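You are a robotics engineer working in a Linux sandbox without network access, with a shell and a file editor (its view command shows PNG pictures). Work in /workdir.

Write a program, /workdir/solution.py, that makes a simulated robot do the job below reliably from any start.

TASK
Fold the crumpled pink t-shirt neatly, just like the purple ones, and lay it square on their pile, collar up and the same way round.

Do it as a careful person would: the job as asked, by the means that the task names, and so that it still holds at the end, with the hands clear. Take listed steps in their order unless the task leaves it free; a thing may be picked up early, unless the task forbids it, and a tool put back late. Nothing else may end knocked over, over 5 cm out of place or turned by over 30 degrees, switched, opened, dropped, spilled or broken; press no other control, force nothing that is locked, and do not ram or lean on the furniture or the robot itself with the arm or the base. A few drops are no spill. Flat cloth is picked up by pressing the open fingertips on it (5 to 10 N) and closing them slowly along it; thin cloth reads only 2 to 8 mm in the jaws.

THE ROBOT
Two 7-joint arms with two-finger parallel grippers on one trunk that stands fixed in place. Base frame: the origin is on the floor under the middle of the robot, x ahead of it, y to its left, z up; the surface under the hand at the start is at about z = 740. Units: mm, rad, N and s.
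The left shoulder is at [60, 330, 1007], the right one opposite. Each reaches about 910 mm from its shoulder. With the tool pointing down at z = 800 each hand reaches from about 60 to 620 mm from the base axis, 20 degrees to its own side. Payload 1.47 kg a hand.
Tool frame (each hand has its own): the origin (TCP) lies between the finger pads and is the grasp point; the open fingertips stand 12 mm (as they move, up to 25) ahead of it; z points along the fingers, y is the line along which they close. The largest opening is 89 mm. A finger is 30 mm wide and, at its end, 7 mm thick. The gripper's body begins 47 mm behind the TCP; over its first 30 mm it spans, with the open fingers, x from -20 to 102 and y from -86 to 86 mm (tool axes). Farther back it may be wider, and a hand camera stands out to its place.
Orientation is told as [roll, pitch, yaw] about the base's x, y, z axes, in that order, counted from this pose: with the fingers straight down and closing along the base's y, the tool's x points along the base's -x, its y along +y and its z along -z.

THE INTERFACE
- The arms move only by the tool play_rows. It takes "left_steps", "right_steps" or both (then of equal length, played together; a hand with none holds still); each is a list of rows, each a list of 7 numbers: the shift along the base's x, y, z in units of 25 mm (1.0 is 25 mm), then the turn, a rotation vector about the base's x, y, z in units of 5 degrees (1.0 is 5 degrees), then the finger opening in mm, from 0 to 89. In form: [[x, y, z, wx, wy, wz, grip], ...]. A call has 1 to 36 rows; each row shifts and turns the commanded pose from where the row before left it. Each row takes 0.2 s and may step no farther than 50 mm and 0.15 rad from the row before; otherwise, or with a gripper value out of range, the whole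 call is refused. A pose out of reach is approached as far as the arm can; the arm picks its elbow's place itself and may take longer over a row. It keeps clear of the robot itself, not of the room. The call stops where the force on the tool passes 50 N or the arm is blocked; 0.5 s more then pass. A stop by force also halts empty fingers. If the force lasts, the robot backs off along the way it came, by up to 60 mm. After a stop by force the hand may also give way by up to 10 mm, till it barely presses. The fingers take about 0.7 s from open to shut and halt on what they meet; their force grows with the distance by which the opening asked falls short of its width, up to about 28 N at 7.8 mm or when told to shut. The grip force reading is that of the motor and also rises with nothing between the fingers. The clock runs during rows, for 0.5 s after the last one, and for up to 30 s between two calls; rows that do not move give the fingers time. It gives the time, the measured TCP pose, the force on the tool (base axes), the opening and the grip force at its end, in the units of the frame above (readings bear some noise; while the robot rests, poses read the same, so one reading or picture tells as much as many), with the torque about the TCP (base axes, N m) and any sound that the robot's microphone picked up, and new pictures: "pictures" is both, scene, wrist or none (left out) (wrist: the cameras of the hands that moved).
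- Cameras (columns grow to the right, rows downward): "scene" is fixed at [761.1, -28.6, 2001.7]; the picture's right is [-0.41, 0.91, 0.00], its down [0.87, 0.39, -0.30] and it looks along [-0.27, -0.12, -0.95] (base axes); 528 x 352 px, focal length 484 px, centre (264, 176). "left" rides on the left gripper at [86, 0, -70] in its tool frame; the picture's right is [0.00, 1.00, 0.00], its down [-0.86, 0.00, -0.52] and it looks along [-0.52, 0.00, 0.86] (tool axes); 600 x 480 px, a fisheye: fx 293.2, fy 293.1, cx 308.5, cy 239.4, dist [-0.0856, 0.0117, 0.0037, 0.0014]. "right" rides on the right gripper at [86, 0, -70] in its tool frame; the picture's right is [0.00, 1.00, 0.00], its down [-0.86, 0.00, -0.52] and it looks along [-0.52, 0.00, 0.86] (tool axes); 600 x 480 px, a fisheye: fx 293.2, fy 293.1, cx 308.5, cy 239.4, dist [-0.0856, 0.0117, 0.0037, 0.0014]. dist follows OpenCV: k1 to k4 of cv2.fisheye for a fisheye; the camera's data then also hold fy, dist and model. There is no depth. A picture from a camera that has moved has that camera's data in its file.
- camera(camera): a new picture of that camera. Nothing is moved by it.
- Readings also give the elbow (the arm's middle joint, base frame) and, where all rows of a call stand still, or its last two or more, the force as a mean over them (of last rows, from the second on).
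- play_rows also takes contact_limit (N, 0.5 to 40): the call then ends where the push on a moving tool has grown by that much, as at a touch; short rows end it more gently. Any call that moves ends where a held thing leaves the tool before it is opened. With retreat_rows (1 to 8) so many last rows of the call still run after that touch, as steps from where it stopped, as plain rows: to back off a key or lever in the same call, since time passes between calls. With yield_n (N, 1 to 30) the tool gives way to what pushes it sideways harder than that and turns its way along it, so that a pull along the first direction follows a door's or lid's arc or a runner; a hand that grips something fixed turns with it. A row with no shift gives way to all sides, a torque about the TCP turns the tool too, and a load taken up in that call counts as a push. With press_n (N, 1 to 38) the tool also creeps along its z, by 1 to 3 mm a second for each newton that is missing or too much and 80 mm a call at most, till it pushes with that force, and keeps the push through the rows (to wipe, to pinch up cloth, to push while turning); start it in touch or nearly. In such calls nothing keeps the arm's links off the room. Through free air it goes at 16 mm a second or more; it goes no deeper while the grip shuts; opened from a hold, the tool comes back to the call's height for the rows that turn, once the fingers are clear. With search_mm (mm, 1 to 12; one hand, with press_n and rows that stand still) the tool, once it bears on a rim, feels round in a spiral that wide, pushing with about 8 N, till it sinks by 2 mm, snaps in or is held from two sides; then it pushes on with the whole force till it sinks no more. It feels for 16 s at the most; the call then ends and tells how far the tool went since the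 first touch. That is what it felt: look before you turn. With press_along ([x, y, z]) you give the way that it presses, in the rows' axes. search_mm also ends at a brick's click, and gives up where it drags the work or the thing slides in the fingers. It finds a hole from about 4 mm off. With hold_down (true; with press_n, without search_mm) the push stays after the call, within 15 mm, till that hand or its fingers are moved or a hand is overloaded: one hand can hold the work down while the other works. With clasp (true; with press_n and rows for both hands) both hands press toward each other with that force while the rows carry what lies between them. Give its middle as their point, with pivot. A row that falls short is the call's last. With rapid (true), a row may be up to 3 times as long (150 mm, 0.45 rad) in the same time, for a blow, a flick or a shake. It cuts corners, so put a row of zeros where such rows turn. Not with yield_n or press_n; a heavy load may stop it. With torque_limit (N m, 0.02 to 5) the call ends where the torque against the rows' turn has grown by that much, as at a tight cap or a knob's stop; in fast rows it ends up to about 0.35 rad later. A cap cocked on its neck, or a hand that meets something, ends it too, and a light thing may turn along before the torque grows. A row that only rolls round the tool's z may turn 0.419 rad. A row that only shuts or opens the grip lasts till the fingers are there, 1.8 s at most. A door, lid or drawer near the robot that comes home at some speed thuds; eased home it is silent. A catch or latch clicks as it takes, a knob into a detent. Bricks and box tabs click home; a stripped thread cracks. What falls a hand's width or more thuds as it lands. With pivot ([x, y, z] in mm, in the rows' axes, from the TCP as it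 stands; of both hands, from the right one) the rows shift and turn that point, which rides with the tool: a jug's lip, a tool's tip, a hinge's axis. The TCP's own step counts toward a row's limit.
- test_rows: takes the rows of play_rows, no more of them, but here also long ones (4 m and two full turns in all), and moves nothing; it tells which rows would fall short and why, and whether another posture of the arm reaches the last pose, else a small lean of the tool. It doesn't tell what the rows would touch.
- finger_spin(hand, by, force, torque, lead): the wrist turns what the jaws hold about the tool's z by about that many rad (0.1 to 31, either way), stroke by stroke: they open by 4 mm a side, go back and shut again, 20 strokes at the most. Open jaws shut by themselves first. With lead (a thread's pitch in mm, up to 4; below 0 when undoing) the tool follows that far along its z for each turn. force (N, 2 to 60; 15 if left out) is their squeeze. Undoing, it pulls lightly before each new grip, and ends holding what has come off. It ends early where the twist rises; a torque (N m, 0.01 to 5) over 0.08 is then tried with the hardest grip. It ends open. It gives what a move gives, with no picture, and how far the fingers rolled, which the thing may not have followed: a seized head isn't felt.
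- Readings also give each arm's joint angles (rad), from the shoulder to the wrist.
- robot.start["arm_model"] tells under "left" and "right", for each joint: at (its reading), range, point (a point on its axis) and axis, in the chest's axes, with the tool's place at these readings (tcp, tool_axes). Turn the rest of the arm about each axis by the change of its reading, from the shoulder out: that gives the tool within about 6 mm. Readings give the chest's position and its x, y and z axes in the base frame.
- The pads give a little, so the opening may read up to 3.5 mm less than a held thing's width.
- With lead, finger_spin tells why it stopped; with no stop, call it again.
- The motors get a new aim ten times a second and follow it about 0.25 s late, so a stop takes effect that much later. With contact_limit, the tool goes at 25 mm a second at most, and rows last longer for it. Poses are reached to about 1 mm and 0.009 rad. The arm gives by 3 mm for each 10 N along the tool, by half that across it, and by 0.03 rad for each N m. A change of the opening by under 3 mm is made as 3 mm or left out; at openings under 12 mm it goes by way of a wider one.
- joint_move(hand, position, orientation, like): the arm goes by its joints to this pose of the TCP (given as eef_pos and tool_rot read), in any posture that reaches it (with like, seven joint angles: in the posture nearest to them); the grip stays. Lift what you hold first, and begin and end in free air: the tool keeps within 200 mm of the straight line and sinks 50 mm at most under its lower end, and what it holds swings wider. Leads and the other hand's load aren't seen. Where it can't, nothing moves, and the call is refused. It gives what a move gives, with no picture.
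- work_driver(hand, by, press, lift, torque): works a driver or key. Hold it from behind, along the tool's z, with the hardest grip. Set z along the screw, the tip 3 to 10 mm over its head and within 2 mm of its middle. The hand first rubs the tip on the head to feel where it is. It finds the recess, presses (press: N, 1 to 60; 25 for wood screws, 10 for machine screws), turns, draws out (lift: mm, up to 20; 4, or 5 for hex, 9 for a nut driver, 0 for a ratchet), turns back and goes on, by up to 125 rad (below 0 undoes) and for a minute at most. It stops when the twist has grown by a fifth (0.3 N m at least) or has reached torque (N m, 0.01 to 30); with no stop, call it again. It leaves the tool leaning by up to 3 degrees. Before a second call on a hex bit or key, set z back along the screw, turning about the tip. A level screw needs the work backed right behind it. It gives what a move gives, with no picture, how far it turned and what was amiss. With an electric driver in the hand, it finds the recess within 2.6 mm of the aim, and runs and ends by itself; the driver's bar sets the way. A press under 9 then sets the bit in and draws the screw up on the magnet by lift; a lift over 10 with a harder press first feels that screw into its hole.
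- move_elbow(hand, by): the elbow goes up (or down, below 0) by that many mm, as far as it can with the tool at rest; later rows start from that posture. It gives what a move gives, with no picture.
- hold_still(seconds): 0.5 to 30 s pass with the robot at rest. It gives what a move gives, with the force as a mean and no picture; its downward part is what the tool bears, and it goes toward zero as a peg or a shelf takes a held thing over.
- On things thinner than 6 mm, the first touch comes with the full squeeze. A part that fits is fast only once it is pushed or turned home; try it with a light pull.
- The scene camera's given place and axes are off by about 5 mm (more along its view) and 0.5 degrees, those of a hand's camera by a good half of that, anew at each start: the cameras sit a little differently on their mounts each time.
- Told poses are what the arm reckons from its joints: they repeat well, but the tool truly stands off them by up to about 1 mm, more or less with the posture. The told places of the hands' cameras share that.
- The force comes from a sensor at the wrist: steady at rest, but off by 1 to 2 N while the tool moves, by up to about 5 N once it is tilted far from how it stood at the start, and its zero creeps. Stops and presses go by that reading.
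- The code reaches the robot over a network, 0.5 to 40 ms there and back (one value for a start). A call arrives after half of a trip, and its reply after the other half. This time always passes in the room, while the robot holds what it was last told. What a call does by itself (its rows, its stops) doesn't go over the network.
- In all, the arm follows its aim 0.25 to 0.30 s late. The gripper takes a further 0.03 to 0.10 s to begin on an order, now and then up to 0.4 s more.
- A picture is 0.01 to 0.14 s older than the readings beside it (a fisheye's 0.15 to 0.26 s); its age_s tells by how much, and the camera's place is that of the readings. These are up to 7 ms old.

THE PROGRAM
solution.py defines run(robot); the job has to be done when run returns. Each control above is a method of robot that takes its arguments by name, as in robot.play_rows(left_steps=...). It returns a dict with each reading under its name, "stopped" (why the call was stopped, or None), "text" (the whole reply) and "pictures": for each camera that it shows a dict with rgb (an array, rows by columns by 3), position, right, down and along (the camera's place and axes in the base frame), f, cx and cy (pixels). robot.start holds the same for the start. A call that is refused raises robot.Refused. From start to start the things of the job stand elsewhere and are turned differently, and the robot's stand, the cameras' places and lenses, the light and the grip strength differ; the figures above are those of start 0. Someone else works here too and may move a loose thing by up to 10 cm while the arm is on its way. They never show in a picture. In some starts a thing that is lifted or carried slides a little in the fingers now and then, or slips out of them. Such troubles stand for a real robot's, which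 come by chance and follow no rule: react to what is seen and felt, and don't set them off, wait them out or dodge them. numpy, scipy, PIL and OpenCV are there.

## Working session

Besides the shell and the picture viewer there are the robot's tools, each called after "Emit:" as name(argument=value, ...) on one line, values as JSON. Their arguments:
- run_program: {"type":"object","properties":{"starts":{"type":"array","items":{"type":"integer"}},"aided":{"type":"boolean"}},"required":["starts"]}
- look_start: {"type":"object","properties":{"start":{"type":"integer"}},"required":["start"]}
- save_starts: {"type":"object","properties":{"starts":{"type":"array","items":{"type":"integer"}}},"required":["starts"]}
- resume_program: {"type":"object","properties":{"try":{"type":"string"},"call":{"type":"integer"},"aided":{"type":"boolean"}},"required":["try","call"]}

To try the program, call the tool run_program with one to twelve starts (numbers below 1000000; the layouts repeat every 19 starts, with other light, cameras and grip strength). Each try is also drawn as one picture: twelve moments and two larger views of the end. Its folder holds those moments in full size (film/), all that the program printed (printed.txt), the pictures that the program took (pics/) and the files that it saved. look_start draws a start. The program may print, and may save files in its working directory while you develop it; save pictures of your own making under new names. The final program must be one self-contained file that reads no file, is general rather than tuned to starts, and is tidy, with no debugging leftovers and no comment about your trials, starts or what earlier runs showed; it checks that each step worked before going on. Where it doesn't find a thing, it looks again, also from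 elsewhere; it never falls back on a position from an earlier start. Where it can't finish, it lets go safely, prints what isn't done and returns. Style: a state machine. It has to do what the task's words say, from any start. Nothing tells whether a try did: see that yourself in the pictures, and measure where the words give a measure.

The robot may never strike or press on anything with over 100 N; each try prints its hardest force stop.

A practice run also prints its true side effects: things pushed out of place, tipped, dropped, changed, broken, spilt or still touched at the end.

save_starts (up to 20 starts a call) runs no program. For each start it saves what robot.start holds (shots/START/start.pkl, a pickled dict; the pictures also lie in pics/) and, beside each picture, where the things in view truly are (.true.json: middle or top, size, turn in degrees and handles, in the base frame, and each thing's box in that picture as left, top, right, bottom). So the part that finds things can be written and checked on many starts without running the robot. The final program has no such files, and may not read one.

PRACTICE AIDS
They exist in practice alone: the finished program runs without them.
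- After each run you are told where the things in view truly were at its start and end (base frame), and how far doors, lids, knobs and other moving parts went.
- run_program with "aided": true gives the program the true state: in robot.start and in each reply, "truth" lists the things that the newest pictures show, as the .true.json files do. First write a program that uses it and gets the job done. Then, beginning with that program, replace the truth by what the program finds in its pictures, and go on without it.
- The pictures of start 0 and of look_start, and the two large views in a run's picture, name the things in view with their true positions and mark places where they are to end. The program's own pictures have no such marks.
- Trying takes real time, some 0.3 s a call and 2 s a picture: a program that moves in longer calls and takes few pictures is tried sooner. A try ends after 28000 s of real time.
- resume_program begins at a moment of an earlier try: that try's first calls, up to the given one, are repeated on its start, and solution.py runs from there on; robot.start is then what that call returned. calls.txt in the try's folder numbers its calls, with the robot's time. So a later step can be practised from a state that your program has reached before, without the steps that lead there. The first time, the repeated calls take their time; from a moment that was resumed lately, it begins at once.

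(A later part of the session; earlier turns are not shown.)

```bash
cd /workdir; cat src/a_head.py src/b_vision.py
```

```text
"""Fold the crumpled pink t-shirt and lay it on the pile of purple ones.

The shirt is hung up by its lowest corner until two far corners are known, spread by
the shoulders, and folded face down: both sides in, then the hem up to the collar.
The pile stands beyond the left arm's reach, so it is drawn near, the package is turned
over onto it with both hands, and the pile is pushed back to where it stood.

Lengths are in mm and angles in degrees, in the robot's base frame.
"""
import re
from dataclasses import dataclass, replace

import cv2
import numpy as np
from scipy.ndimage import map_coordinates
from scipy.optimize import least_squares
from scipy.spatial.transform import Rotation

HANDS = ("left", "right")
SIDE = {"left": 1, "right": -1}
TABLE = 740.0
PILE_TOP = TABLE + 62
UP = np.array([0.0, 0.0, 1.0])


class Trouble(Exception):
    """A step did not work out."""


class Hopeless(Exception):
    """The job cannot be finished."""


def unit(vector):
    vector = np.asarray(vector, float)
    return vector / (np.linalg.norm(vector) + 1e-12)


def heading(angle):
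    return np.array([np.cos(np.radians(angle)), np.sin(np.radians(angle))])


def bearing(vector):
    return float(np.degrees(np.arctan2(vector[1], vector[0])))


def wrap(angle):
    return (angle + 180) % 360 - 180


def turned(points, angle):
    cos, sin = heading(angle)
    return np.asarray(points, float) @ np.array([[cos, sin], [-sin, cos]])


def at(point, z):
    return np.array([point[0], point[1], z], float)


# ---------------------------------------------------------------- seeing

CELL = 2.0
FAR, LEFT = 1200.0, 700.0
GRID_Y, GRID_X = np.meshgrid(np.arange(LEFT, -LEFT, -CELL), np.arange(FAR, 100, -CELL))
FINGER_ROW = 288  # a hand camera sees its own fingers from this row down


def project(camera, points):
    """Pixels at which a hand camera (a fisheye) sees points of the base frame."""
    offset = points - np.asarray(camera["position"], float)
    x, y, z = (offset @ np.asarray(camera[axis]) for axis in ("right", "down", "along"))
    radius = np.hypot(x, y) + 1e-9
    angle = np.arctan2(radius, z)
    bent = angle * (1 + sum(k * angle ** (2 * i + 2) for i, k in enumerate(camera["dist"])))
    return (camera["cx"] + camera["f"] * bent * x / radius,
            camera["cy"] + camera["fy"] * bent * y / radius)


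def tones(rgb):
    """A picture's redness, blueness and brightness."""
    image = cv2.GaussianBlur(rgb.astype(np.float32), (0, 0), 0.8) + 2
    return np.log(image[..., 0] / image[..., 1]), np.log(image[..., 2] / image[..., 1]), image.mean(2)


def table_tones(rgb):
    """The tones of the table top in a picture that shows much of it."""
    red, blue, light = tones(rgb)
    table = ((light > np.percentile(light, 55)) & (rgb.max(2) < 250)
             & (abs(red) < 0.2) & (blue > -0.3) & (blue < 0.1))
    return [np.median(tone[table]) for tone in (red, blue, light)]


def colour_classes(rgb, table):
    """Label a picture's pixels by their colour relative to the table top's."""
    red, blue, light = tones(rgb)
    red, blue, light = red - table[0], blue - table[1], light / table[2]
    red_around, light_around = (cv2.medianBlur(np.clip(150 * tone, 0, 255).astype(np.uint8), 21) / 150
                                for tone in (red, light))
    seen = light > 0.1
    seen[FINGER_ROW:] = False
    return {"seen": seen,
            "pink": seen & (red > 0.19) & (blue > 0.03) & (blue < 0.9 * red),
            "purple": seen & (blue > 0.22) & (red > 0.03) & (blue > 1.3 * red),
            "pale": seen & (red < 0.7 * red_around) & (light > 1.05 * light_around),
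            "table": seen & (abs(red) < 0.12) & (abs(blue) < 0.12) & (light > 0.4)}


def cells(points):
    """Grid rows and columns of points on the table."""
    points = np.asarray(points, float)
    return (FAR - points[..., 0]) / CELL, (LEFT - points[..., 1]) / CELL


def signed_distance(mask):
    """Distance to a mask's border, below zero inside it."""
    inside = cv2.distanceTransform(mask.astype(np.uint8), cv2.DIST_L2, cv2.DIST_MASK_PRECISE)
    outside = cv2.distanceTransform((~mask).astype(np.uint8), cv2.DIST_L2, cv2.DIST_MASK_PRECISE)
    return CELL * np.where(mask, 0.5 - inside, outside - 0.5)


@dataclass
class Box:
    """A rectangle on the table; its length points away from the robot, its width to the left."""
    centre: np.ndarray
    angle: float
    length: float
    width: float

    def place(self, along, across=0):
        return self.centre + turned((along, across), self.angle)

    def own(self, points):
        return turned(points - self.centre, -self.angle)

    def distance(self, points):
        return (abs(self.own(points)) - (self.length / 2, self.width / 2)).max(-1)


class Patch:
    """The silhouette of one thing, seen from above."""

    def __init__(self, contour):
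        self.mask = cv2.drawContours(np.zeros(GRID_X.shape, np.uint8), [contour], -1, 1, -1) > 0
        self.points = np.c_[GRID_X[self.mask], GRID_Y[self.mask]]
        self.outline = np.array([FAR, LEFT]) - CELL * contour[:, 0, ::-1]
        self.centre = self.points.mean(0)
        self.area = len(self.points) * CELL ** 2
        self.field = signed_distance(self.mask)

    def distance(self, points):
        return map_coordinates(self.field, cells(np.atleast_2d(points)), order=1, mode="nearest")

    def rim(self, start, direction):
        """Where the way from an inner point along a direction leaves the silhouette."""
        way = start + np.arange(400.0)[:, None] * direction
        outside = self.distance(way) > 0
        if outside[0]:
            raise Trouble("the cloth is not where it should be")
        return way[np.argmax(outside)]

    def nearest(self, point):
        return self.outline[np.argmin(np.linalg.norm(self.outline - point, axis=1))]

    def farthest(self, point):
        return self.outline[np.argmax(np.linalg.norm(self.outline - point, axis=1))]

    def around(self, point):
        return self.points[np.linalg.norm(self.points - point, axis=1) < 40]

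    def outward(self, point):
        """The way out of the silhouette at a point of its outline."""
        return unit(point - self.around(point).mean(0))

    def box(self):
        """The smallest rectangle around the silhouette."""
        angle = min(np.arange(-44, 44.1, 0.5), key=lambda a: np.ptp(turned(self.outline, -a), axis=0).prod())
        own = turned(self.outline, -angle)
        return Box(turned((own.min(0) + own.max(0)) / 2, angle), angle, *(np.ptp(own, axis=0) + CELL))


class View:
    """The pictures of one look, mapped onto level planes."""

    def __init__(self, cameras, tables):
        self.cameras = [(camera, colour_classes(camera["rgb"], table))
                        for camera, table in zip(cameras, tables)]

    def share(self, colour, z):
        """For each grid cell, the share of the cameras that see this colour there."""
        plane = np.dstack([GRID_X, GRID_Y, np.full_like(GRID_X, z)])
        votes = voters = 0
        for camera, classes in self.cameras:
            u, v = (pixels.astype(np.float32) for pixels in project(camera, plane))
            votes += cv2.remap(classes[colour].astype(np.float32), u, v, cv2.INTER_LINEAR)
            voters += cv2.remap(classes["seen"].astype(np.float32), u, v, cv2.INTER_LINEAR)
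        return cv2.GaussianBlur(votes / np.maximum(voters, 1), (0, 0), 1.2)

    def patch(self, colour, z):
        """The largest silhouette of a colour, or None."""
        mask = (self.share(colour, z) > 0.5).astype(np.uint8)
        contours = cv2.findContours(mask, cv2.RETR_EXTERNAL, cv2.CHAIN_APPROX_NONE)[0]
        largest = max(contours, key=cv2.contourArea, default=None)
        if largest is None or cv2.contourArea(largest) * CELL ** 2 < 5000:
            return None
        return Patch(largest)

    def border(self, point, outward, band, z):
        """The outermost cloth within a narrow band through a point of the shirt's rim."""
        pink = self.share("pink", z) > 0.5
        offsets = np.c_[GRID_X[pink], GRID_Y[pink]] - point
        along, aside = offsets @ outward, offsets @ heading(bearing(outward) + 90)
        near = (abs(along) < 45) & (abs(aside) < band)
        if near.sum() < 10 or along[near].max() > 40:
            raise Trouble("the shirt's rim is not where it was")
        return point + offsets[near & (along > along[near].max() - 3)].mean(0) + 2 * outward

    def shows_print(self, patch, z):
        """Whether some of the flower's pale petals show within a silhouette."""
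        return self.share("pale", z)[patch.field < -14].sum() * CELL ** 2 > 120

    def table_edge(self):
        """The x of the table's near edge."""
        band = (GRID_Y[0] > -50) & (GRID_Y[0] < 300)
        on_table = self.share("table", TABLE)[:, band].mean(1) > 0.5
        return float(GRID_X[on_table, 0].min(initial=FAR))
```

```bash
cd /workdir; cat src/c_model.py src/d_arms.py
```

```text
# ---------------------------------------------------------------- the shirt's shape

# The flat shirt in its own axes: u from the hem to the collar, v across.
HEM = np.array([0.0, 155.0])
ARMPIT = np.array([248.0, 157.0])
SLEEVE = np.array([313.0, 244.0])
SHOULDER = np.array([385.0, 138.0])
NECK = np.array([427.0, 51.0])
FLOWER = np.array([270.0, 0.0])
MIDDLE = np.array([215.0, 0.0])
MIRROR = np.array([1.0, -1.0])
HALF = np.array([HEM, ARMPIT, (237, 186), SLEEVE, SHOULDER, NECK, (418, 25)])
PATTERN = np.vstack([HALF, HALF[::-1] * MIRROR])
PATTERN_OFFSET = np.array([400.0, 0.0])
NO_CREASE = 400


def pattern_patch():
    rows, columns = cells(PATTERN + PATTERN_OFFSET)
    corners = np.round(np.c_[columns, rows]).astype(np.int32)
    mask = cv2.fillPoly(np.zeros(GRID_X.shape, np.uint8), [corners], 1)
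    return Patch(cv2.findContours(mask, cv2.RETR_EXTERNAL, cv2.CHAIN_APPROX_NONE)[0][0])


FLAT = pattern_patch()
FLAT_OUTLINE = FLAT.outline[::8] - PATTERN_OFFSET


def spaced(outline, count):
    return outline[np.linspace(0, len(outline), count, endpoint=False).astype(int)]


@dataclass
class Shape:
    """The shirt lying flat but for one straight crease."""
    x: float
    y: float
    angle: float          # the way from the hem to the collar
    crease_angle: float   # the crease's normal, in the shirt's axes
    crease_offset: float  # its distance from the shirt's middle; what lies beyond is folded back
    misfit: float = np.inf        # the mean distance from the silhouette that was seen,
    body_misfit: float = np.inf   # the largest one along the body
    sleeve_misfit: float = np.inf  # and the largest one along the sleeves

    def own(self, points):
        return turned(points - (self.x, self.y), -self.angle) + MIDDLE

    @property
    def flat(self):
        return self.crease_offset > NO_CREASE - 100

    def beyond(self, own):
        return (own - MIDDLE) @ heading(self.crease_angle) - self.crease_offset

    def across(self, own):
        """The mirror image of points in the crease."""
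        return own - 2 * self.beyond(own)[..., None] * heading(self.crease_angle)

    def place(self, own):
        """Where points of the shirt lie on the table."""
        own = np.asarray(own, float)
        own = np.where((self.beyond(own) > 0)[..., None], self.across(own), own)
        return turned(own - MIDDLE, self.angle) + (self.x, self.y)

    def distance(self, points):
        """Signed distance of points on the table from the shape's silhouette."""
        own = self.own(points)
        layers = FLAT.distance(np.vstack([own, self.across(own)]) + PATTERN_OFFSET)
        return np.maximum(self.beyond(own), layers.reshape(2, -1).min(0))

    def errors(self, patch, outline):
        overhang = np.maximum(patch.distance(self.place(FLAT_OUTLINE)), 0)
        return np.r_[self.distance(outline), overhang]

    def alone(self, own):
        """Whether the other side of the crease stays clear of this point of the shirt."""
        return FLAT.distance(self.across(own) + PATTERN_OFFSET)[0] > 18

    def way(self, own, direction):
        """The bearing on the table of a direction at a point of the shirt."""
        return bearing(self.place(own + direction) - self.place(own))


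def refined(start, patch, outline):
    result = least_squares(lambda values: Shape(*values).errors(patch, outline), start,
                           loss="cauchy", f_scale=6, max_nfev=25)
    shape, errors = Shape(*result.x), abs(result.fun)
    u, v = np.vstack([shape.own(outline), FLAT_OUTLINE]).T
    sleeves = (u > 215) & (abs(v) > 130)
    return replace(shape, misfit=np.minimum(errors, 30).mean(),
                   body_misfit=errors[~sleeves].max(), sleeve_misfit=errors[sleeves].max())


def fit_shape(patch):
    """The Shape that explains a silhouette best, without a crease if that will do."""
    outline = spaced(patch.outline, 110)
    inner = FLAT.points[::37] - PATTERN_OFFSET

    def best(creases, tries):
        guesses = []
        for crease in creases:
            shape = Shape(0, 0, 0, *crease)
            covered = FLAT.distance(shape.across(inner) + PATTERN_OFFSET) < 0
            centre = shape.place(inner[~(covered & (shape.beyond(inner) > 0))]).mean(0)
            for angle in range(0, 360, 12):
                start = (*(patch.centre - turned(centre, angle)), angle, *crease)
                guesses.append((np.mean(abs(Shape(*start).distance(outline[::3]))), start))
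        shapes = [refined(start, patch, outline) for _, start in sorted(guesses)[:tries]]
        return min(shapes, key=lambda shape: shape.misfit)

    flat = best([(0, NO_CREASE)], 4)
    if flat.body_misfit < 40:
        return flat
    return best([(angle, offset) for angle in range(0, 360, 15) for offset in range(10, 200, 30)], 30)


# ---------------------------------------------------------------- moving

# A hand's pose is its place, its yaw about the vertical (the fingers close along yaw + 90,
# the camera sits toward yaw + 180) and its lean: a level vector that points the way the
# fingertips do and is as long as the angle by which they do so.
FINGERS_DOWN = np.diag([-1.0, 1.0, -1.0])
SHOULDER_AT = {"left": np.array([60.0, 330.0]), "right": np.array([60.0, -330.0])}
REACH_HEIGHTS = (765, 900, 1030, 1200, 1300)
REACH_LEANS = (0, 15, 30, 45, 60)
REACH = np.array([[695, 755, 805, 835, 845],
                  [685, 745, 805, 845, 865],
                  [635, 715, 775, 835, 865],
                  [525, 615, 695, 765, 825],
                  [405, 505, 615, 695, 765]], float)


def azimuth(hand, point):
    return bearing(point[:2] - SHOULDER_AT[hand])


def reach_lean(hand, place):
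    """The least lean with which a hand gets to a place."""
    way = place[:2] - SHOULDER_AT[hand]
    reaches = [np.interp(place[2], REACH_HEIGHTS, column) for column in REACH.T]
    return np.interp(np.linalg.norm(way), reaches, REACH_LEANS) * unit(way)


def lean_apart(hand, place):
    """A lean that reaches a place and keeps the hand clear of the other one beside it."""
    ahead, aside = reach_lean(hand, place)
    return np.array([ahead, -SIDE[hand] * max(-SIDE[hand] * aside, 15)])


def wrist_yaw(hand, closing, uses):
    """The yaw for closing along a line that leaves the wrist most room; uses are (point, turn)."""
    def strain(yaw):
        return max(abs(yaw + turn - azimuth(hand, point) - 180) for point, turn in uses)
    return min((closing - 90 + 180 * k for k in range(-3, 6)), key=strain)


def step(place=None, yaw=None, lean=None, grip=None, rows=1):
    """A waypoint that takes at least so many rows; what is left out stays as it is."""
    parts = zip((place, yaw, lean, grip), (3, 1, 2, 1))
    return np.hstack([np.full(size, np.nan) if part is None else part for part, size in parts]
                     + [rows]).astype(float)


def orientation(pose):
    lean = Rotation.from_rotvec([pose[5], -pose[4], 0], degrees=True)
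    return lean * Rotation.from_euler("z", pose[3], degrees=True)


def level_lean(hand, point, yaw):
    """A lean that reaches a point of the table and keeps both fingertips level if it can."""
    lean = reach_lean(hand, at(point, TABLE + 25))
    along = unit(lean) @ heading(yaw)
    return heading(yaw) * np.linalg.norm(lean) / along if abs(along) > 0.5 else lean


@dataclass
class Pinch:
    """Where and how a hand takes the shirt's rim off the table."""
    point: np.ndarray    # on the rim
    outward: np.ndarray
    yaw: float
    lean: np.ndarray
    inset: float = 8     # of the fingers' middle from the rim
    opening: float = 28
    band: float = 6      # how far to the side the pinch may move to take the outermost cloth
    level: float = TABLE + 4  # the height of the cloth's top
    force: float = 6
    thickness: float = 1.8    # the least that a sound hold reads in the jaws


class Arms:
    """Plays waypoints on the two arms."""

    def __init__(self, robot):
        self.robot = robot
        self.reading = robot.start
        self.table_tones = {}
        self.grip = {hand: self.width(hand) if self.width(hand) > 15 else 0.0 for hand in HANDS}
        self.yaw = {hand: azimuth(hand, self.place(hand)) + 180
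                    + SIDE[hand] * np.degrees(self.reading[hand + "_joint angles"][6])
                    for hand in HANDS}

    def place(self, hand):
        return np.array(self.reading[hand + "_eef_pos"], float)

    def width(self, hand):
        return self.reading[hand + "_grip_width"]

    def holds(self, hand):
        return self.grip[hand] == 0 and self.width(hand) > 1.0

    def pose(self, hand):
        turn = Rotation.from_euler("xyz", self.reading[hand + "_tool_rot"])
        fingers = turn.apply(-UP)
        lean = np.degrees(np.arccos(np.clip(-fingers[2], -1, 1))) * unit(fingers[:2])
        upright = orientation([0, 0, 0, 0, *lean]).inv() * turn
        yaw = self.yaw[hand] + wrap(bearing(upright.apply([1, 0, 0])) - self.yaw[hand])
        return np.array([*self.place(hand), yaw, *lean, self.grip[hand]])

    def shifted(self, hand, by, **rest):
        return step(self.place(hand) + by, **rest)

    def plan(self, paths, pace):
        """Each hand's pose, row by row, with the hands passing their waypoints together."""
        poses = {hand: [self.pose(hand)] for hand in paths}
        for index in range(max(map(len, paths.values()))):
            changes, count = {}, 1
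            for hand, path in paths.items():
                goal = path[index] if index < len(path) else step()
                changes[hand] = change = np.nan_to_num(goal[:7] - poses[hand][-1])
                turn = np.hypot(change[3], np.linalg.norm(change[4:6]))
                count = max(count, goal[7], np.linalg.norm(change[:3]) / pace, turn / 8)
            count = int(np.ceil(count))
            for hand, change in changes.items():
                start = poses[hand][-1]
                poses[hand] += [start + change * (k + 1) / count for k in range(count)]
        return poses

    @staticmethod
    def rows(poses):
        return [[*((b[:3] - a[:3]) / 25).tolist(),
                 *((orientation(b) * orientation(a).inv()).as_rotvec(degrees=True) / 5).tolist(),
                 float(np.clip(b[6], 0, 89))] for a, b in zip(poses, poses[1:])]

    def move(self, paths, pace=48, rest=0, pictures="none", **options):
        """Move along waypoints; a row goes at most `pace` far, and `rest` still rows follow."""
        poses = {hand: way + way[-1:] * rest for hand, way in self.plan(paths, pace).items()}
        done, total = 0, max(map(len, poses.values())) - 1
        while done < total:
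            end = min(done + 36, total)
            steps = {hand + "_steps": self.rows(way[done:end + 1]) for hand, way in poses.items()}
            self.reading = self.robot.play_rows(
                **steps, pictures=pictures if end == total else "none", **options)
            stopped = self.reading["stopped"]
            row = re.search(r"row (\d+)", stopped or "")
            done = done + int(row.group(1)) if row else end
            for hand, way in poses.items():
                self.yaw[hand], self.grip[hand] = way[done][3], way[done][6]
            if stopped and ("held thing" not in stopped or self.dropped(paths)):
                raise Trouble(stopped)
            if stopped:
                left = {hand: [np.r_[pose, 1] for pose in way[done:]] for hand, way in poses.items()}
                return self.move(left, pace, 0, pictures, **options)
        short = max(np.linalg.norm(way[-1][:3] - self.place(hand)) for hand, way in poses.items())
        if short > 25 and "press_n" not in options:
            raise Trouble("a hand did not get to its place")

    def dropped(self, hands):
        return any(self.grip[hand] == 0 and not self.holds(hand) for hand in hands)

    def carry(self, paths, **options):
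        """Move with cloth in the hands, and see that it is still there."""
        self.move(paths, **options)
        if self.dropped(paths):
            raise Trouble("the cloth slipped from the fingers")

    def twisted(self, hand):
        """Whether the upper arm has wound itself away from its usual posture."""
        return abs(self.reading[hand + "_joint angles"][2]) > 0.55

    def straighten(self, hand, place):
        """Go to a place in the posture that has the elbow on top, clear of wall and trunk."""
        twist = -SIDE[hand] * np.radians(azimuth(hand, place))
        self.reading = self.robot.joint_move(
            hand=hand, position=place.tolist(), orientation=[0.0, 0.0, float(np.pi)],
            like=[0.1, 0.0, 0.15, 1.9, 0.0, 1.2, float(twist)])
        self.yaw[hand] = 180.0

    def pinch(self, pinches):
        """Take hold of the cloth; a hand that gets too little of it takes a deeper bite."""
        for _ in range(3):
            self.close_on(pinches)
            pinches = {hand: replace(pinch, inset=pinch.inset + 6, opening=pinch.opening + 10,
                                     force=min(10, pinch.force + 2))
                       for hand, pinch in pinches.items() if self.width(hand) < pinch.thickness}
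            if not pinches:
                return
            self.release(pinches)
        raise Trouble("the pinch caught no cloth")

    def close_on(self, pinches):
        """Find the rim from close above, press the open fingertips on it and close them."""
        def over(pinch, point, by):
            lean = np.radians(np.linalg.norm(pinch.lean))
            z = pinch.level + 4 + 24 * np.cos(lean) + 15 * np.sin(lean)
            back = orientation([0, 0, 0, 0, *pinch.lean]).apply(UP)
            return step(at(point, z) + by * back, pinch.yaw, pinch.lean, pinch.opening)

        self.move({hand: [over(pinch, pinch.point, 125)] for hand, pinch in pinches.items()},
                  rest=1, pictures="wrist")
        paths = {}
        for hand, pinch in pinches.items():
            rim = self.seen([hand]).border(pinch.point, pinch.outward, pinch.band, pinch.level + 2)
            paths[hand] = [over(pinch, rim - pinch.inset * pinch.outward, by) for by in (45, 0)]
        self.move(paths)
        self.move({hand: [step(rows=3), step(grip=0)] for hand in pinches},
                  press_n=max(pinch.force for pinch in pinches.values()), press_along=[0, 0, -1])

    def release(self, hands, opening=24):
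        self.move({hand: [self.shifted(hand, 4 * UP, grip=opening, rows=2),
                          self.shifted(hand, 7 * UP),
                          self.shifted(hand, 117 * UP, rows=3)] for hand in hands})

    def middle(self):
        return (self.place("left") + self.place("right"))[:2] / 2

    def span(self):
        """From the right hand to the left one."""
        return self.place("left") - self.place("right")

    def tighten(self, tension=0.8):
        """Part the hands until the cloth between them is taut."""
        for _ in range(16):
            along = unit(self.span())
            pull = np.subtract(self.reading["right_contact_force"], self.reading["left_contact_force"])
            if pull @ along / 2 > tension:
                return
            by = 6 if pull @ along / 2 > 0.35 else 10
            self.carry({hand: [self.shifted(hand, by * SIDE[hand] * along)] for hand in HANDS}, rest=2)

    def seen(self, hands):
        """The view that these hands' cameras had at the end of the last move."""
        cameras = [self.reading["pictures"][hand] for hand in hands]
        for hand, camera in zip(hands, cameras):
            if hand not in self.table_tones:
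                self.table_tones[hand] = table_tones(camera["rgb"])
        return View(cameras, [self.table_tones[hand] for hand in hands])

    def view(self, places, lean=12):
        """Look down from these places."""
        self.move({hand: [step(place, 180, (lean, 0), 89)] for hand, place in places.items()},
                  rest=1, pictures="wrist")
        return self.seen(places)
```

```bash
cd /workdir; cat src/e_job.py; cat dev/wrap.py
```

```text
# ---------------------------------------------------------------- the job

FOLDED_WIDTH, FOLDED_LENGTH = 186.0, 229.0
PACKAGE_TOP = PILE_TOP + 22
HEM_ON_PILE = 175.0  # from the pile's near side
HEM_BITE = dict(inset=13, opening=38, thickness=1.5)
CORNER_TURN = 32.0  # of the fingers' line from the strip's length, at its corners
FOLD_ARC = ((0.22, 0.3), (0.58, 0.55), (0.85, 0.33))  # shares of a fold's travel: along, up


@dataclass
class Hold:
    """A pair of places on the shirt's rim by which two hands can spread it."""
    point: np.ndarray    # the one at +v; the other is its mirror image
    outward: np.ndarray
    by_hem: bool = False


HOLDS = (Hold(np.array([367.0, 165.0]), unit([0.85, 0.53])),
         Hold(np.array([394.0, 120.0]), unit([0.9, 0.43])),
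         Hold(HEM, unit([-1, 1]), by_hem=True))


class Job:
    """The state machine: each state does one step and returns the next state."""

    def __init__(self, robot):
        self.arms = Arms(robot)
        self.edge = 315.0       # of the table
        self.collar_x = 330.0   # where the collar lies while the shirt is folded
        self.centre_y = 0.0
        self.pile = None        # where it stands now
        self.home = None        # where it belongs, as long as it is away from there
        self.dock = None        # where the shirt is laid on it
        self.package = None
        self.laid = False
        self.view = self.shirt = self.shape = None
        self.face_up = False
        self.spreads = 0        # by the shoulders, since the shirt last hung by a corner
        self.released = []      # where the hands last left the shirt

    def run(self, state=None):
        state = state or self.get_ready
        for _ in range(80):
            try:
                state = state()
            except (Trouble, self.arms.robot.Refused) as trouble:
                print("Trouble:", trouble)
                state = self.let_go
            if state is None:
                return

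    # ------------------------------------------------------------ looking

    def station(self, hand, aside=140, ahead=165):
        return np.array([self.collar_x + ahead, self.centre_y + SIDE[hand] * aside, 1220])

    def park(self, hand):
        self.arms.move({hand: [step(self.station(hand, 310, 150), 180, (0, 0))]})

    def untwist(self):
        for hand in HANDS:
            if self.arms.twisted(hand):
                self.arms.move({other: [step(self.station(other, 250) - 100 * UP, 180, (0, 0))]
                                for other in HANDS})
                self.arms.straighten(hand, self.station(hand, 250) - 100 * UP)

    def search(self, colour, z):
        """Look for a thing over the work place with both hands, then from elsewhere."""
        for ahead, shift, lean in ((165, 0, 12), (260, 0, 35), (200, 220, 20), (220, -100, 20)):
            self.view = self.arms.view(
                {hand: self.station(hand, ahead=ahead) + (0, shift, 0) for hand in HANDS}, lean)
            patch = self.view.patch(colour, z)
            if patch is not None:
                return patch
        raise Hopeless(f"no {colour} t-shirt is in sight")

    def look_at(self, hand, point, colour, z):
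        """The silhouette of a thing, seen by one hand from above where it should be."""
        back, lean = (np.interp(point[0], (650, 850), ends) for ends in ((65, 110), (14, 30)))
        height = np.interp(point[0], (650, 850), (1190, 1100))
        self.view = self.arms.view({hand: (np.clip(point[0] - back, 420, 760), point[1], height)}, lean)
        patch = self.view.patch(colour, z)
        return self.search(colour, z) if patch is None else patch

    def look_at_pile(self):
        self.pile = self.look_at("right", self.pile.centre, "purple", PILE_TOP - 6).box()

    def get_ready(self):
        """Find the table's edge and the pile, and choose where to work."""
        arms = self.arms
        arms.move({"left": [step((480, 200, 1150), 180, (0, 0))]})
        arms.straighten("right", np.array([520.0, -150.0, 1100.0]))
        self.edge = arms.view({hand: self.station(hand, ahead=110) for hand in HANDS}).table_edge()
        view = arms.view({hand: self.station(hand, ahead=260) for hand in HANDS}, 35)
        self.pile = (view.patch("purple", PILE_TOP - 10) or self.search("purple", PILE_TOP - 10)).box()
        self.shirt = view.patch("pink", TABLE + 15) or self.search("pink", TABLE + 15)
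        self.collar_x = max(self.edge + 50, 300)
        self.centre_y = np.clip(self.pile.centre[1] + 235, 0, 90)
        return self.hang_up

    def pile_near(self):
        return self.pile.place(-self.pile.length / 2)[0]

    # ------------------------------------------------------------ unfolding

    def survey(self):
        """Look at the shirt and choose how to get it flatter."""
        self.untwist()
        self.shirt = self.search("pink", TABLE + 5)
        self.shape = shape = fit_shape(self.shirt)
        self.face_up = self.view.shows_print(self.shirt, TABLE + 5)
        if not shape.flat and shape.misfit > 5.5:
            self.shape = None
            return self.hang_up
        in_place = (abs(wrap(shape.angle - 180)) < 8
                    and np.hypot(shape.x - self.collar_x - 220, shape.y - self.centre_y) < 40)
        smooth = (shape.flat and shape.body_misfit < 10 + 1.5 * self.spreads
                  and (shape.sleeve_misfit < 25 or self.spreads > 1))
        if in_place and smooth and not self.face_up:
            return self.fold_right_side
        return self.spread if self.free_hold() else self.hang_up

    def left_hand_side(self):
        """The side (sign of v) that the left hand must hold to lay the shirt face down."""
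        return 1 if self.face_up == (self.shape.beyond(FLOWER) < 0) else -1

    def free_hold(self):
        """The first hold that lies open and that the hands can take without crossing."""
        shape, side = self.shape, self.left_hand_side()

        def free(own, tolerance):
            at_crease = abs(shape.beyond(own)) < 25
            shows = abs(self.shirt.distance(shape.place(own))[0]) < (28 if at_crease else tolerance)
            return shows and (at_crease or shape.alone(own))

        collar_near = (all(free(neck, 16) for neck in (NECK, NECK * MIRROR))
                       and abs(wrap(shape.way(NECK * (1, 0), (1, 0)) - 180)) < 90)
        for hold in HOLDS:
            ends = hold.point * (1, side), hold.point * (1, -side)
            span = shape.place(ends[0]) - shape.place(ends[1])
            if (all(free(end, 28 if hold.by_hem else 20) for end in ends) and (hold.by_hem or collar_near)
                    and np.linalg.norm(span) > 190 and abs(wrap(bearing(span) - 90)) < 75):
                return hold
        return None

    def hang_up(self):
        """Hang the shirt up by a corner and lay it down lengthwise, still holding on."""
        arms = self.arms
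        self.spreads = 0
        arms.move({"left": [step((430, 500, 1150), 180, (0, 0))]})
        x, y = self.shirt.centre
        self.shirt = shirt = self.look_at("right", (x, np.clip(y, -310, 150)), "pink", TABLE + 15)
        wanted = [] if self.shape is None else [
            self.shape.place(corner * (1, -self.left_hand_side())) for corner in (SLEEVE, HEM)]

        def unfitness(point):
            """Best is a sharp corner on the open side, or one that belongs in the right hand."""
            far = np.linalg.norm(point - SHOULDER_AT["right"]) > 800
            tried = any(np.linalg.norm(point - place) < 90 for place in self.released)
            right = any(np.linalg.norm(point - place) < 30 for place in wanted)
            return len(shirt.around(point)) - 0.8 * point[1] + 2000 * far + 200 * tried - 800 * right

        self.pinch_tip("right", shirt, min(shirt.outline[::2], key=unfitness))
        top = np.array([self.edge + 200, 240, 1245])
        end = np.array([self.edge + 200, -290, TABLE + 35])
        yaw = wrist_yaw("right", 90, [(top, 0), (end, 0)])
        lift = at(arms.place("right"), 1050)
        arms.carry({"right": [step(lift, lean=reach_lean("right", lift)),
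                              step(top, yaw, reach_lean("right", top))]}, rest=3)
        way = [top + (end - top) * (1, aside, down) for aside, down in ((0.3, 0.36), (0.6, 0.7), (0.9, 1), (1, 1))]
        arms.carry({"right": [step(place, lean=reach_lean("right", place)) for place in way]})
        return self.stretch

    def pinch_tip(self, hand, shirt, tip, level=TABLE + 4):
        outward = shirt.outward(tip)
        yaw = wrist_yaw(hand, bearing(outward), [(tip, 0)])
        self.arms.pinch({hand: Pinch(tip, outward, yaw, level_lean(hand, tip, yaw),
                                     inset=9, band=20, level=level)})

    def stretch(self):
        """Take the corner that hung lowest too, and lay the shirt down taut between the two."""
        arms = self.arms
        shirt = arms.view({"left": (self.edge + 170, 150, 1150)}).patch("pink", TABLE + 10)
        if shirt is None:
            raise Trouble("the shirt does not lie where it was laid")
        self.pinch_tip("left", shirt, shirt.farthest(arms.place("right")[:2]))
        turns = {hand: 180 - arms.pose(hand)[3] for hand in HANDS}
        self.hang_and_lay(np.array([min(700, self.pile_near() - 70), 40]), -1, 305, turns, clearance=60)
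        return self.survey

    def spread(self):
        """Lift the shirt by both shoulders, or else by the hem, and lay it out collar near."""
        shape, hold, side = self.shape, self.free_hold(), self.left_hand_side()
        if hold.by_hem:
            end_x, trail, drop, twist = self.collar_x + 440, -1, NECK[0], 0
        else:
            end_x, trail, drop, twist = self.collar_x + 437 - hold.point[0], 1, hold.point[0], 35
            self.spreads += 1
        end = np.array([end_x, self.centre_y])
        span = shape.place(hold.point * (1, side)) - shape.place(hold.point * (1, -side))
        pinches, turns = {}, {}
        for hand in HANDS:
            mirror = np.array([1, side * SIDE[hand]])
            own, along_rim = hold.point * mirror, turned(hold.outward, 90) * mirror
            point = self.shirt.nearest(shape.place(own))
            outward = self.shirt.outward(point)
            laid = 180 + bearing(turned(hold.outward, 90) * (1, -SIDE[hand]))
            at_crease = abs(shape.beyond(own)) < 25
            turns[hand] = wrap(90 - bearing(span) if at_crease else laid - shape.way(own, along_rim))
            goal = end + (0, SIDE[hand] * hold.point[1])
            uses = [(point, 0), (goal, turns[hand]),
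                    (goal + (350 * trail, 0), turns[hand] - SIDE[hand] * twist)]
            yaw = wrist_yaw(hand, bearing(outward), uses)
            pinches[hand] = Pinch(point, outward, yaw, level_lean(hand, point, yaw),
                                  inset=10 if hold.by_hem else 7)
        self.arms.pinch(pinches)
        self.hang_and_lay(end, trail, drop, turns, twist)
        return self.survey

    def hang_and_lay(self, end, trail, drop, turns, twist=0, clearance=30):
        """Lift the shirt by both hands, pull it taut and lay it down flat.

        The hands end astride `end`, each turned by its entry in `turns`; the `drop` of cloth
        that hung from them then lies beyond them (`trail` 1) or on their near side (-1). On
        the way down they are twisted outward, so that the sleeves land on top of the body.
        """
        arms = self.arms
        start = arms.middle()
        swing = wrap(90 - bearing(arms.span()))
        yaws = {hand: arms.pose(hand)[3] for hand in HANDS}

        def paths(stations, slack=0):
            """Waypoints from (middle, height, share of the turns, share of the twist)."""
            half = np.linalg.norm(arms.span()) / 2 - slack
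            ways = {hand: [] for hand in HANDS}
            for middle, z, turning, twisting in stations:
                for hand, side in SIDE.items():
                    place = at(middle + side * half * heading(90 - swing * (1 - turning)), z)
                    yaw = yaws[hand] + turning * turns[hand] - side * twist * twisting
                    ways[hand].append(step(place, yaw, reach_lean(hand, place)))
            return ways

        top, high, low = end + ((drop + 15) * trail, 0), TABLE + drop + clearance, TABLE + 32
        rest = np.array([np.clip(top[0], 450, 560), end[1]])
        rise = [(start + (rest - start) * share, TABLE + 70 + (high - TABLE - 70) * share, share, share)
                for share in (0, 0.25, 0.5, 0.75, 1)]
        arms.carry(paths(rise, slack=5), rest=2)
        arms.tighten()
        arms.carry(paths([(top, high, 1, 1)]), pace=40, rest=2)
        descent = ((0.11, 0.11, 1), (0.36, 0.38, 1), (0.63, 0.68, 1), (0.9, 0.96, 0), (1, 1, 0))
        arms.carry(paths([(top + (end - top) * far, high + (low - high) * down, 1, twisting)
                          for far, down, twisting in descent]), pace=40)
        self.released = [arms.place(hand)[:2] for hand in HANDS]
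        arms.release(HANDS)

    # ------------------------------------------------------------ folding

    def fold_over(self, hands, travel, above):
        """Carry what the hands hold over an arc and let go a little above the table."""
        arms = self.arms
        size = np.linalg.norm(travel)
        arc = [at(travel * along, size * up) for along, up in FOLD_ARC] + [at(travel, above)]
        arms.carry({hand: [arms.shifted(hand, by) for by in arc] for hand in hands}, pace=35)
        arms.release(hands, opening=22)

    def fold_side(self, hand):
        """Fold one side in: the sleeve, the hem's corner, and then whatever still sticks out."""
        shape, side = self.shape, -SIDE[hand]
        outward = heading(shape.angle + 90 * side)
        middle = shape.place(MIDDLE)
        for part in ("sleeve", "hem", "rest", "rest", "none"):
            u, v = (shape.own(self.shirt.outline) * (1, side)).T
            if abs(u.max() - NECK[0]) > 30 or abs(u.min()) > 30:
                raise Trouble("the shirt has shifted")
            if v.max() < FOLDED_WIDTH / 2 + 15:
                return
            if part == "none":
                raise Trouble("a side does not stay folded")
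            appeal = {"sleeve": np.where(u > 230, v + 0.35 * u, 0), "hem": v - 3 * abs(u - 25), "rest": v}
            point = self.shirt.outline[np.argmax(appeal[part])]
            lean = level_lean(hand, point, shape.angle) + (6, 0)
            self.arms.pinch({hand: Pinch(point, outward, 180 + wrap(shape.angle - 180), lean, opening=26,
                                         inset=10 if part == "sleeve" else 7,
                                         band=20 if part == "sleeve" else 6)})
            beyond = (self.arms.place(hand)[:2] - middle) @ outward - FOLDED_WIDTH / 2
            self.fold_over([hand], -outward * max(2 * beyond + (-14 if part == "sleeve" else 8), 30),
                           20 if part == "sleeve" else 12)
            self.shirt = self.look_at(hand, middle, "pink", TABLE + 10)
< truncated lines 290-293 >
        return self.fold_left_side

    def fold_left_side(self):
        self.park("right")
        self.fold_side("left")
        return self.turn_hem_back

    def pinch_corners(self, box, end, slant, **bite):
        """Take the strip's two corners at its far (`end` 1) or near (-1) end.

        The corners are the points that lie farthest out at `slant` to the strip's length.
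        The hands lean apart, with their cameras on the outside.
        """
        outline, pinches, above = self.shirt.outline, {}, {}
        for hand, side in SIDE.items():
            corner = outline[np.argmax(outline @ turned(heading(slant) * (end, side), box.angle))]
            point = corner - 7 * side * heading(box.angle + 90)
            yaw = 180 + box.angle + side * (90 + end * CORNER_TURN)
            lean = heading(yaw) * np.clip(np.linalg.norm(level_lean(hand, point, yaw)), 16, 35)
            pinches[hand] = Pinch(point, turned(heading(CORNER_TURN) * (end, side), box.angle), yaw, lean,
                                  force=8, level=TABLE + 6, band=5, **bite)
            above[hand] = [step((np.clip(point[0], 450, 630), box.centre[1] + 180 * side, 1020), yaw, (0, 0))]
        self.arms.move(above)
        self.arms.pinch(pinches)

    def flip_corners(self, box, stations):
        """Carry the corners along a box and let go; stations are (along, height, outward turn)."""
        arms = self.arms
        half = np.linalg.norm(arms.span()) / 2 + 2
        paths = {hand: [] for hand in HANDS}
        for along, z, turn in stations:
            for hand, side in SIDE.items():
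                place = at(box.place(along, side * half), z)
                paths[hand].append(step(place, 180 + box.angle + side * (90 + turn), lean_apart(hand, place)))
        arms.carry(paths, pace=32)
        arms.release(HANDS, opening=28)

    def turn_hem_back(self):
        """Fold the hem back beyond the collar, which frees its place for the pile."""
        strip = self.shirt.box()
        if strip.length < 400 or strip.width > FOLDED_WIDTH + 30:
            raise Trouble("the sides are not folded neatly")
        self.pinch_corners(strip, 1, 40, **HEM_BITE)
        start = strip.own(self.arms.middle())[0]
        end = max(-strip.length / 2 - 12, self.edge + 32 - strip.centre[0])
        self.flip_corners(strip, [(start + (end - start) * along, TABLE + height, turn) for along, height, turn in (
            (0.05, 85, 28), (0.22, 175, 15), (0.52, 230, 0), (0.84, 160, -15), (1, 45, -22))])
        self.shirt = self.search("pink", TABLE + 15)
        box = self.shirt.box()
        if not (200 < box.length < 290 and box.width < FOLDED_WIDTH + 45):
            raise Trouble("the hem does not lie over the collar")
        fold = strip.own(self.shirt.outline)[:, 0].max()
        self.dock = replace(self.pile, centre=strip.place(fold + 25 + self.pile.length / 2), angle=strip.angle)
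        return self.draw_pile

    # ------------------------------------------------------------ stacking

    def slide_pile(self, goal):
        """Press on the bare pile's top and slide it to a place."""
        arms, z = self.arms, PILE_TOP + 28
        for _ in range(4):
            self.untwist()
            self.park("left")
            self.look_at_pile()
            pile = self.pile
            if np.linalg.norm(goal.centre - pile.centre) < 16 and abs(goal.angle - pile.angle) < 4:
                return
            if self.home is None:
                self.home = pile
            spot = min(0, 885 - max(pile.centre[0], goal.centre[0]))
            start, end = pile.place(spot), goal.place(spot)
            leans = [(np.interp(np.linalg.norm(place - SHOULDER_AT["right"]), (680, 830), (40, 55)), 0)
                     for place in (start, end)]
            arms.move({"right": [step(at(start - (60, 0), PILE_TOP + 120), 180 + pile.angle, leans[0], 70),
                                 step(at(start, PILE_TOP + 45)), step(at(start, z))]})
            arms.move({"right": [step(rows=5), step(at(start + (end - start) / 30, z), rows=2),
                                 step(at(start + (end - start) / 4, z), rows=6),
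                                 step(at(end, z), 180 + goal.angle, leans[1], rows=4)]},
                      pace=16, press_n=9, press_along=[0, 0, -1])
            arms.move({"right": [arms.shifted("right", 60 * UP)]})
            self.pile = goal
        raise Trouble("the pile does not come along")

    def draw_pile(self):
        """Bring the pile right behind the folded shirt, where both hands reach it."""
        self.slide_pile(self.dock)
        return self.lay_hem_on_pile

    def near_side(self):
        """The pile's box, shifted so that its origin is the middle of the pile's near side."""
        return replace(self.pile, centre=self.pile.place(-self.pile.length / 2))

    def lay_hem_on_pile(self):
        """Unfold the hem again, now onto the pile."""
        self.shirt = self.search("pink", TABLE + 10)
        side = self.near_side()
        self.pinch_corners(side, -1, 30, **HEM_BITE)
        start = side.own(self.arms.middle())[0]
        self.flip_corners(side, [(along, PILE_TOP + height, turn) for along, height, turn in (
            (start + 25, 20, -28), (-130, 100, -15), (-20, 125, 0), (90, 90, 15), (HEM_ON_PILE - 12, 38, 22))])
        return self.fold_collar_over

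    def fold_collar_over(self):
        """Take the shoulders and fold the collar half over onto the hem half."""
        side = self.near_side()
        self.shirt = self.search("pink", TABLE + 6)
        along, across = side.own((self.view.patch("pink", PILE_TOP + 8) or self.shirt).outline).T
        hem = np.median(along[(along > 100) & (abs(across) < 55)])
        print("hem", hem, "sides", across[along > 10].min(), across[along > 10].max())
        self.pinch_corners(side, -1, 58, inset=10, opening=30)
        end = np.clip(377 - hem, 185, 220)
        self.flip_corners(side, [(along, PILE_TOP + height, turn) for along, height, turn in (
            (-170, 50, -25), (-118, 152, -10), (-10, 197, 0), (95, 162, 10), (end - 28, 88, 22), (end, 48, 22))])
        return self.check_stack

    def check_stack(self):
        """See that the package lies square on the pile, flower up."""
        self.park("left")
        self.shirt = self.look_at("right", self.pile.centre, "pink", PACKAGE_TOP)
        self.package = self.shirt.box()
        self.laid = (self.view.shows_print(self.shirt, PACKAGE_TOP)
                     and self.pile.distance(self.shirt.outline).max() < 30)
        print("package", self.package, "pile", self.pile, self.laid)
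        return self.push_pile_back if self.laid else self.take_off

    def take_off(self):
        """Put the shirt aside and the pile back, to begin afresh."""
        arms = self.arms
        aside = np.array([self.edge + 150, self.home.centre[1]])
        for _ in range(3):
            self.untwist()
            shirt = self.search("pink", TABLE + 10)
            if shirt.outline[:, 0].max() < self.edge + 330 and shirt.centre[1] < self.centre_y - 150:
                self.slide_pile(self.home)
                self.home = None
                return self.survey
            self.park("left")
            tip = shirt.outline[np.argmin(shirt.outline[:, 0])]
            on_pile = self.pile.distance(tip) < 40
            if on_pile:
                shirt = self.view.patch("pink", PACKAGE_TOP) or shirt
                tip = shirt.outline[np.argmin(shirt.outline[:, 0])]
            self.pinch_tip("right", shirt, tip, PACKAGE_TOP - 10 if on_pile else TABLE + 4)
            arms.carry({"right": [step(at(arms.place("right"), 1000)),
                                  step(at(aside + (60, 100), 1280), 180, (5, 0)), step(at(aside, 1250)),
                                  step(at(aside, TABLE + 100), lean=(0, 0))]})
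            arms.release(["right"], opening=50)
        raise Trouble("the shirt does not come off the pile")

    def push(self, hand, start, end, facing):
        """Push the pile by its lowest shirt with both open fingers, which face along `facing`."""
        def behind(box, gap):
            way = heading(box.angle + facing)
            point = box.centre - way * (gap + 19 + (FOLDED_WIDTH if facing else FOLDED_LENGTH) / 2)
            lean = reach_lean(hand, at(point, TABLE + 20))
            ahead, aslant = max(lean @ way, 24), lean @ turned(way, 90)
            tilt = np.radians([ahead, abs(aslant)])
            z = TABLE + 2.5 + 12 * np.cos(tilt[0]) + 15 * np.sin(tilt[0]) + 50 * np.sin(tilt[1])
            return at(point, z), 180 + box.angle - facing, turned((ahead, aslant), box.angle + facing)

        arms = self.arms
        place, yaw, lean = behind(start, 28)
        clear = at(-45 * heading(start.angle + facing), 130)
        arms.move({hand: [step(place + clear + 80 * UP, yaw, lean / 2, 89), step(place + clear, lean=lean),
                          step(place + clear / 4), step(place)]})
        arms.move({hand: [step(*behind(start, -8), rows=5), step(*behind(end, 0))]}, pace=18)
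        arms.move({hand: [arms.shifted(hand, clear * (1, 1, 0.1)), arms.shifted(hand, clear * (1.2, 1.2, 1.3))]})
        self.pile = end

    def push_pile_back(self):
        """Push the pile back to where it stood: first sideways, then away from the robot."""
        home = self.home
        offset = self.pile.centre - self.package.centre
        for _ in range(5):
            pile = self.pile
            way = home.centre - pile.centre
            if way[1] < -45 and pile.centre[0] < 760:
                self.park("right")
                self.push("left", pile, replace(home, centre=pile.centre + (0, way[1])), -90)
            elif way[0] > 20:
                self.untwist()
                self.push("right", pile, home, 0)
            else:
                break
            self.park("left")
            package = self.look_at("right", self.pile.centre, "pink", PACKAGE_TOP).box()
            self.pile = replace(self.pile, centre=package.centre + offset)
        if np.linalg.norm(self.pile.centre - home.centre) < 45:
            self.home = None
        return self.finish

    def finish(self):
        self.park("right")
        if self.home is not None:
            print("Not done: the pile is not back in its place.")

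    def let_go(self):
        """Put down what the hands hold, and go on from how things now lie."""
        arms = self.arms
        holding = [hand for hand in HANDS if arms.holds(hand)]
        if holding:
            arms.move({hand: [step(at(arms.place(hand), min(arms.place(hand)[2], 900)))] for hand in holding})
        arms.move({hand: [step(grip=50, rows=3), step(at(arms.place(hand), 1000))] for hand in HANDS})
        self.released = []
        if self.pile is None:
            return self.get_ready
        if self.laid:
            return self.push_pile_back
        return self.survey if self.home is None else self.take_off


def run(robot):
    Job(robot).run()


# ================= development wrapper
import time as _time, traceback as _tb, builtins as _bi
_LOG=[]
def print(*a,**k):
    _LOG.append(' '.join(map(str,a)));open('log.txt','w').write('\n'.join(_LOG)+'\n')
class _Stop(BaseException): pass
class _Spy:
    def __init__(s,robot):
        s.r=robot;s.start=robot.start;s.Refused=robot.Refused;s.n=0;s.t=robot.start['t'];s.real=_time.time();s.t0=s.real;s.job=None
    def __getattr__(s,name):
        f=getattr(s.r,name)
        def call(**kw):
            r=f(**kw)
            if name=='test_rows': print('  test',r['text'][:200]);return r
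            s.n+=1
            hs=[h for h in HANDS if h+'_steps' in kw or kw.get('hand')==h]
            n=len(kw.get(hs[0]+'_steps',[])) if hs else 0
            def st(h):
                R=Rotation.from_euler('xyz',r[h+'_tool_rot']);f=R.apply(-UP);l=np.degrees(np.arccos(np.clip(-f[2],-1,1)))*unit(f[:2])
                y=bearing((orientation([0,0,0,0,*l]).inv()*R).apply([1,0,0]))%360
                return f"{h[0].upper()}{np.round([*r[h+'_eef_pos'],y,*l]).astype(int).tolist()} F{r[h+'_contact_force']} w{r[h+'_grip_width']} e{np.round(r[h+'_elbow']).astype(int).tolist()} q{np.round(r[h+'_joint angles'],1).tolist()}".replace(', ',',')
            print(f"#{s.n} t={r['t']:.1f} n={n} dt={r['t']-s.t:.1f} real={_time.time()-s.real:.0f}",'PIC' if r.get('pictures') else '',*map(st,hs));s.t=r['t'];s.real=_time.time()
            if r['stopped']: print('    STOPPED',r['stopped'])
            for l in r['text'].split('\n'):
                if l and not any(l.startswith(k) for k in('t:','left_','right_','chest','left joints','right joints','pictures','truth','hardest','stops so','stopped in')): print('    !',l[:250])
            if r.get('pictures'):
                for t in r.get('truth') or []:
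                    if 'pink' in t['name']: print('    T',np.array(t['own_corners']).astype(int).tolist(),'neck',t['neck'],'open',t['lies_open'],'top',t['top_z'],'corners',np.array(t.get('corners',[])).astype(int).tolist())
                P=[(t['centre'],t['yaw']) for t in r.get('truth') or [] if 'purple' in t['name']]
                if P: print('    P',P)
            return r
        return call
def _trace(name):
    f=getattr(Job,name)
    def g(self,*a,**k):
        print('==',name,*[np.round(x,1) if not isinstance(x,(str,dict,list)) else '' for x in a if not callable(x)])
        if name in STOP_AT or (name in('hang_up','spread','let_go','take_off') and self.arms.reading['t']-self.arms.robot.start['t']>T_MAX): raise _Stop()
        if name=='let_go':
            self.n_let_go=getattr(self,'n_let_go',0)+1
            if self.n_let_go>4: raise _Stop()
        return f(self,*a,**k)
    g.__name__=name
    setattr(Job,name,g)
_fit=fit_shape
def fit_shape(p):
    s=_fit(p);print('   fit',np.round([s.x,s.y,s.angle%360,s.crease_angle%360,s.crease_offset,s.misfit,s.body_misfit,s.sleeve_misfit],1).tolist(),'area',p.area);return s
_box=Patch.box
def _bx(self):
    b=_box(self);print('   box',np.round(b.centre,1),b.angle,round(b.length),round(b.width),'fill',round(self.area/b.length/b.width,2));return b
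Patch.box=_bx
_border=View.border
def _b(self,point,outward,band,z):
    r=_border(self,point,outward,band,z);print('   border',np.round(point),'out',round(bearing(outward)),'along',round((r-point)@outward,1),'shift',np.round(r-point,1));return r
View.border=_b
STOP_AT=();T_MAX=1e9;FIRST=None
def run(robot):
    for n in TRACED:
        if hasattr(Job,n): _trace(n)
    spy=_Spy(robot);job=Job(spy)
    try:
        first=FIRST(job) if FIRST else None
        job.run(first)
    except _Stop: print('dev stop')
    except Exception: print(_tb.format_exc())
    print('END t',spy.t,'real',round(_time.time()-spy.t0),'edge',job.edge,'collar',job.collar_x,'cy',job.centre_y)
TRACED='get_ready hang_up stretch survey spread hang_and_lay let_go fold_right_side fold_left_side turn_hem_back draw_pile lay_hem_on_pile fold_collar_over check_stack take_off push_pile_back finish'.split()
```

Emit:
resume_program(try="023_start14", call=80, aided=true)

```text
start 14: the program ran to its end; ended at 301 s after 41 calls; force stops 1, the hardest at 50 N; side effects: tee pile was pushed out of place; tee pile is still touched; picture: runs/027_start14/film.png
truly, at the start (base frame, mm): pink t-shirt middle [671.0, -324.0, 772.0], its own corners (two of the hem, then the upper outer ends) [[665.0, -374.0, 741.0], [654.0, -309.0, 741.0], [638.0, -244.0, 741.0], [721.0, -380.0, 741.0]], the middle of its top edge [660.0, -282.0, 779.0], 18% lying open
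truly, at the end (base frame, mm): pink t-shirt middle [896.0, -251.0, 815.0], its own corners (two of the hem, then the upper outer ends) [[950.0, -180.0, 811.0], [950.0, -334.0, 806.0], [911.0, -230.0, 826.0], [889.0, -208.0, 818.0]], the middle of its top edge [1015.0, -264.0, 804.0], 32% lying open; folded purple t-shirt middle [889.0, -232.0, 750.0], turned -82.0 degrees
```

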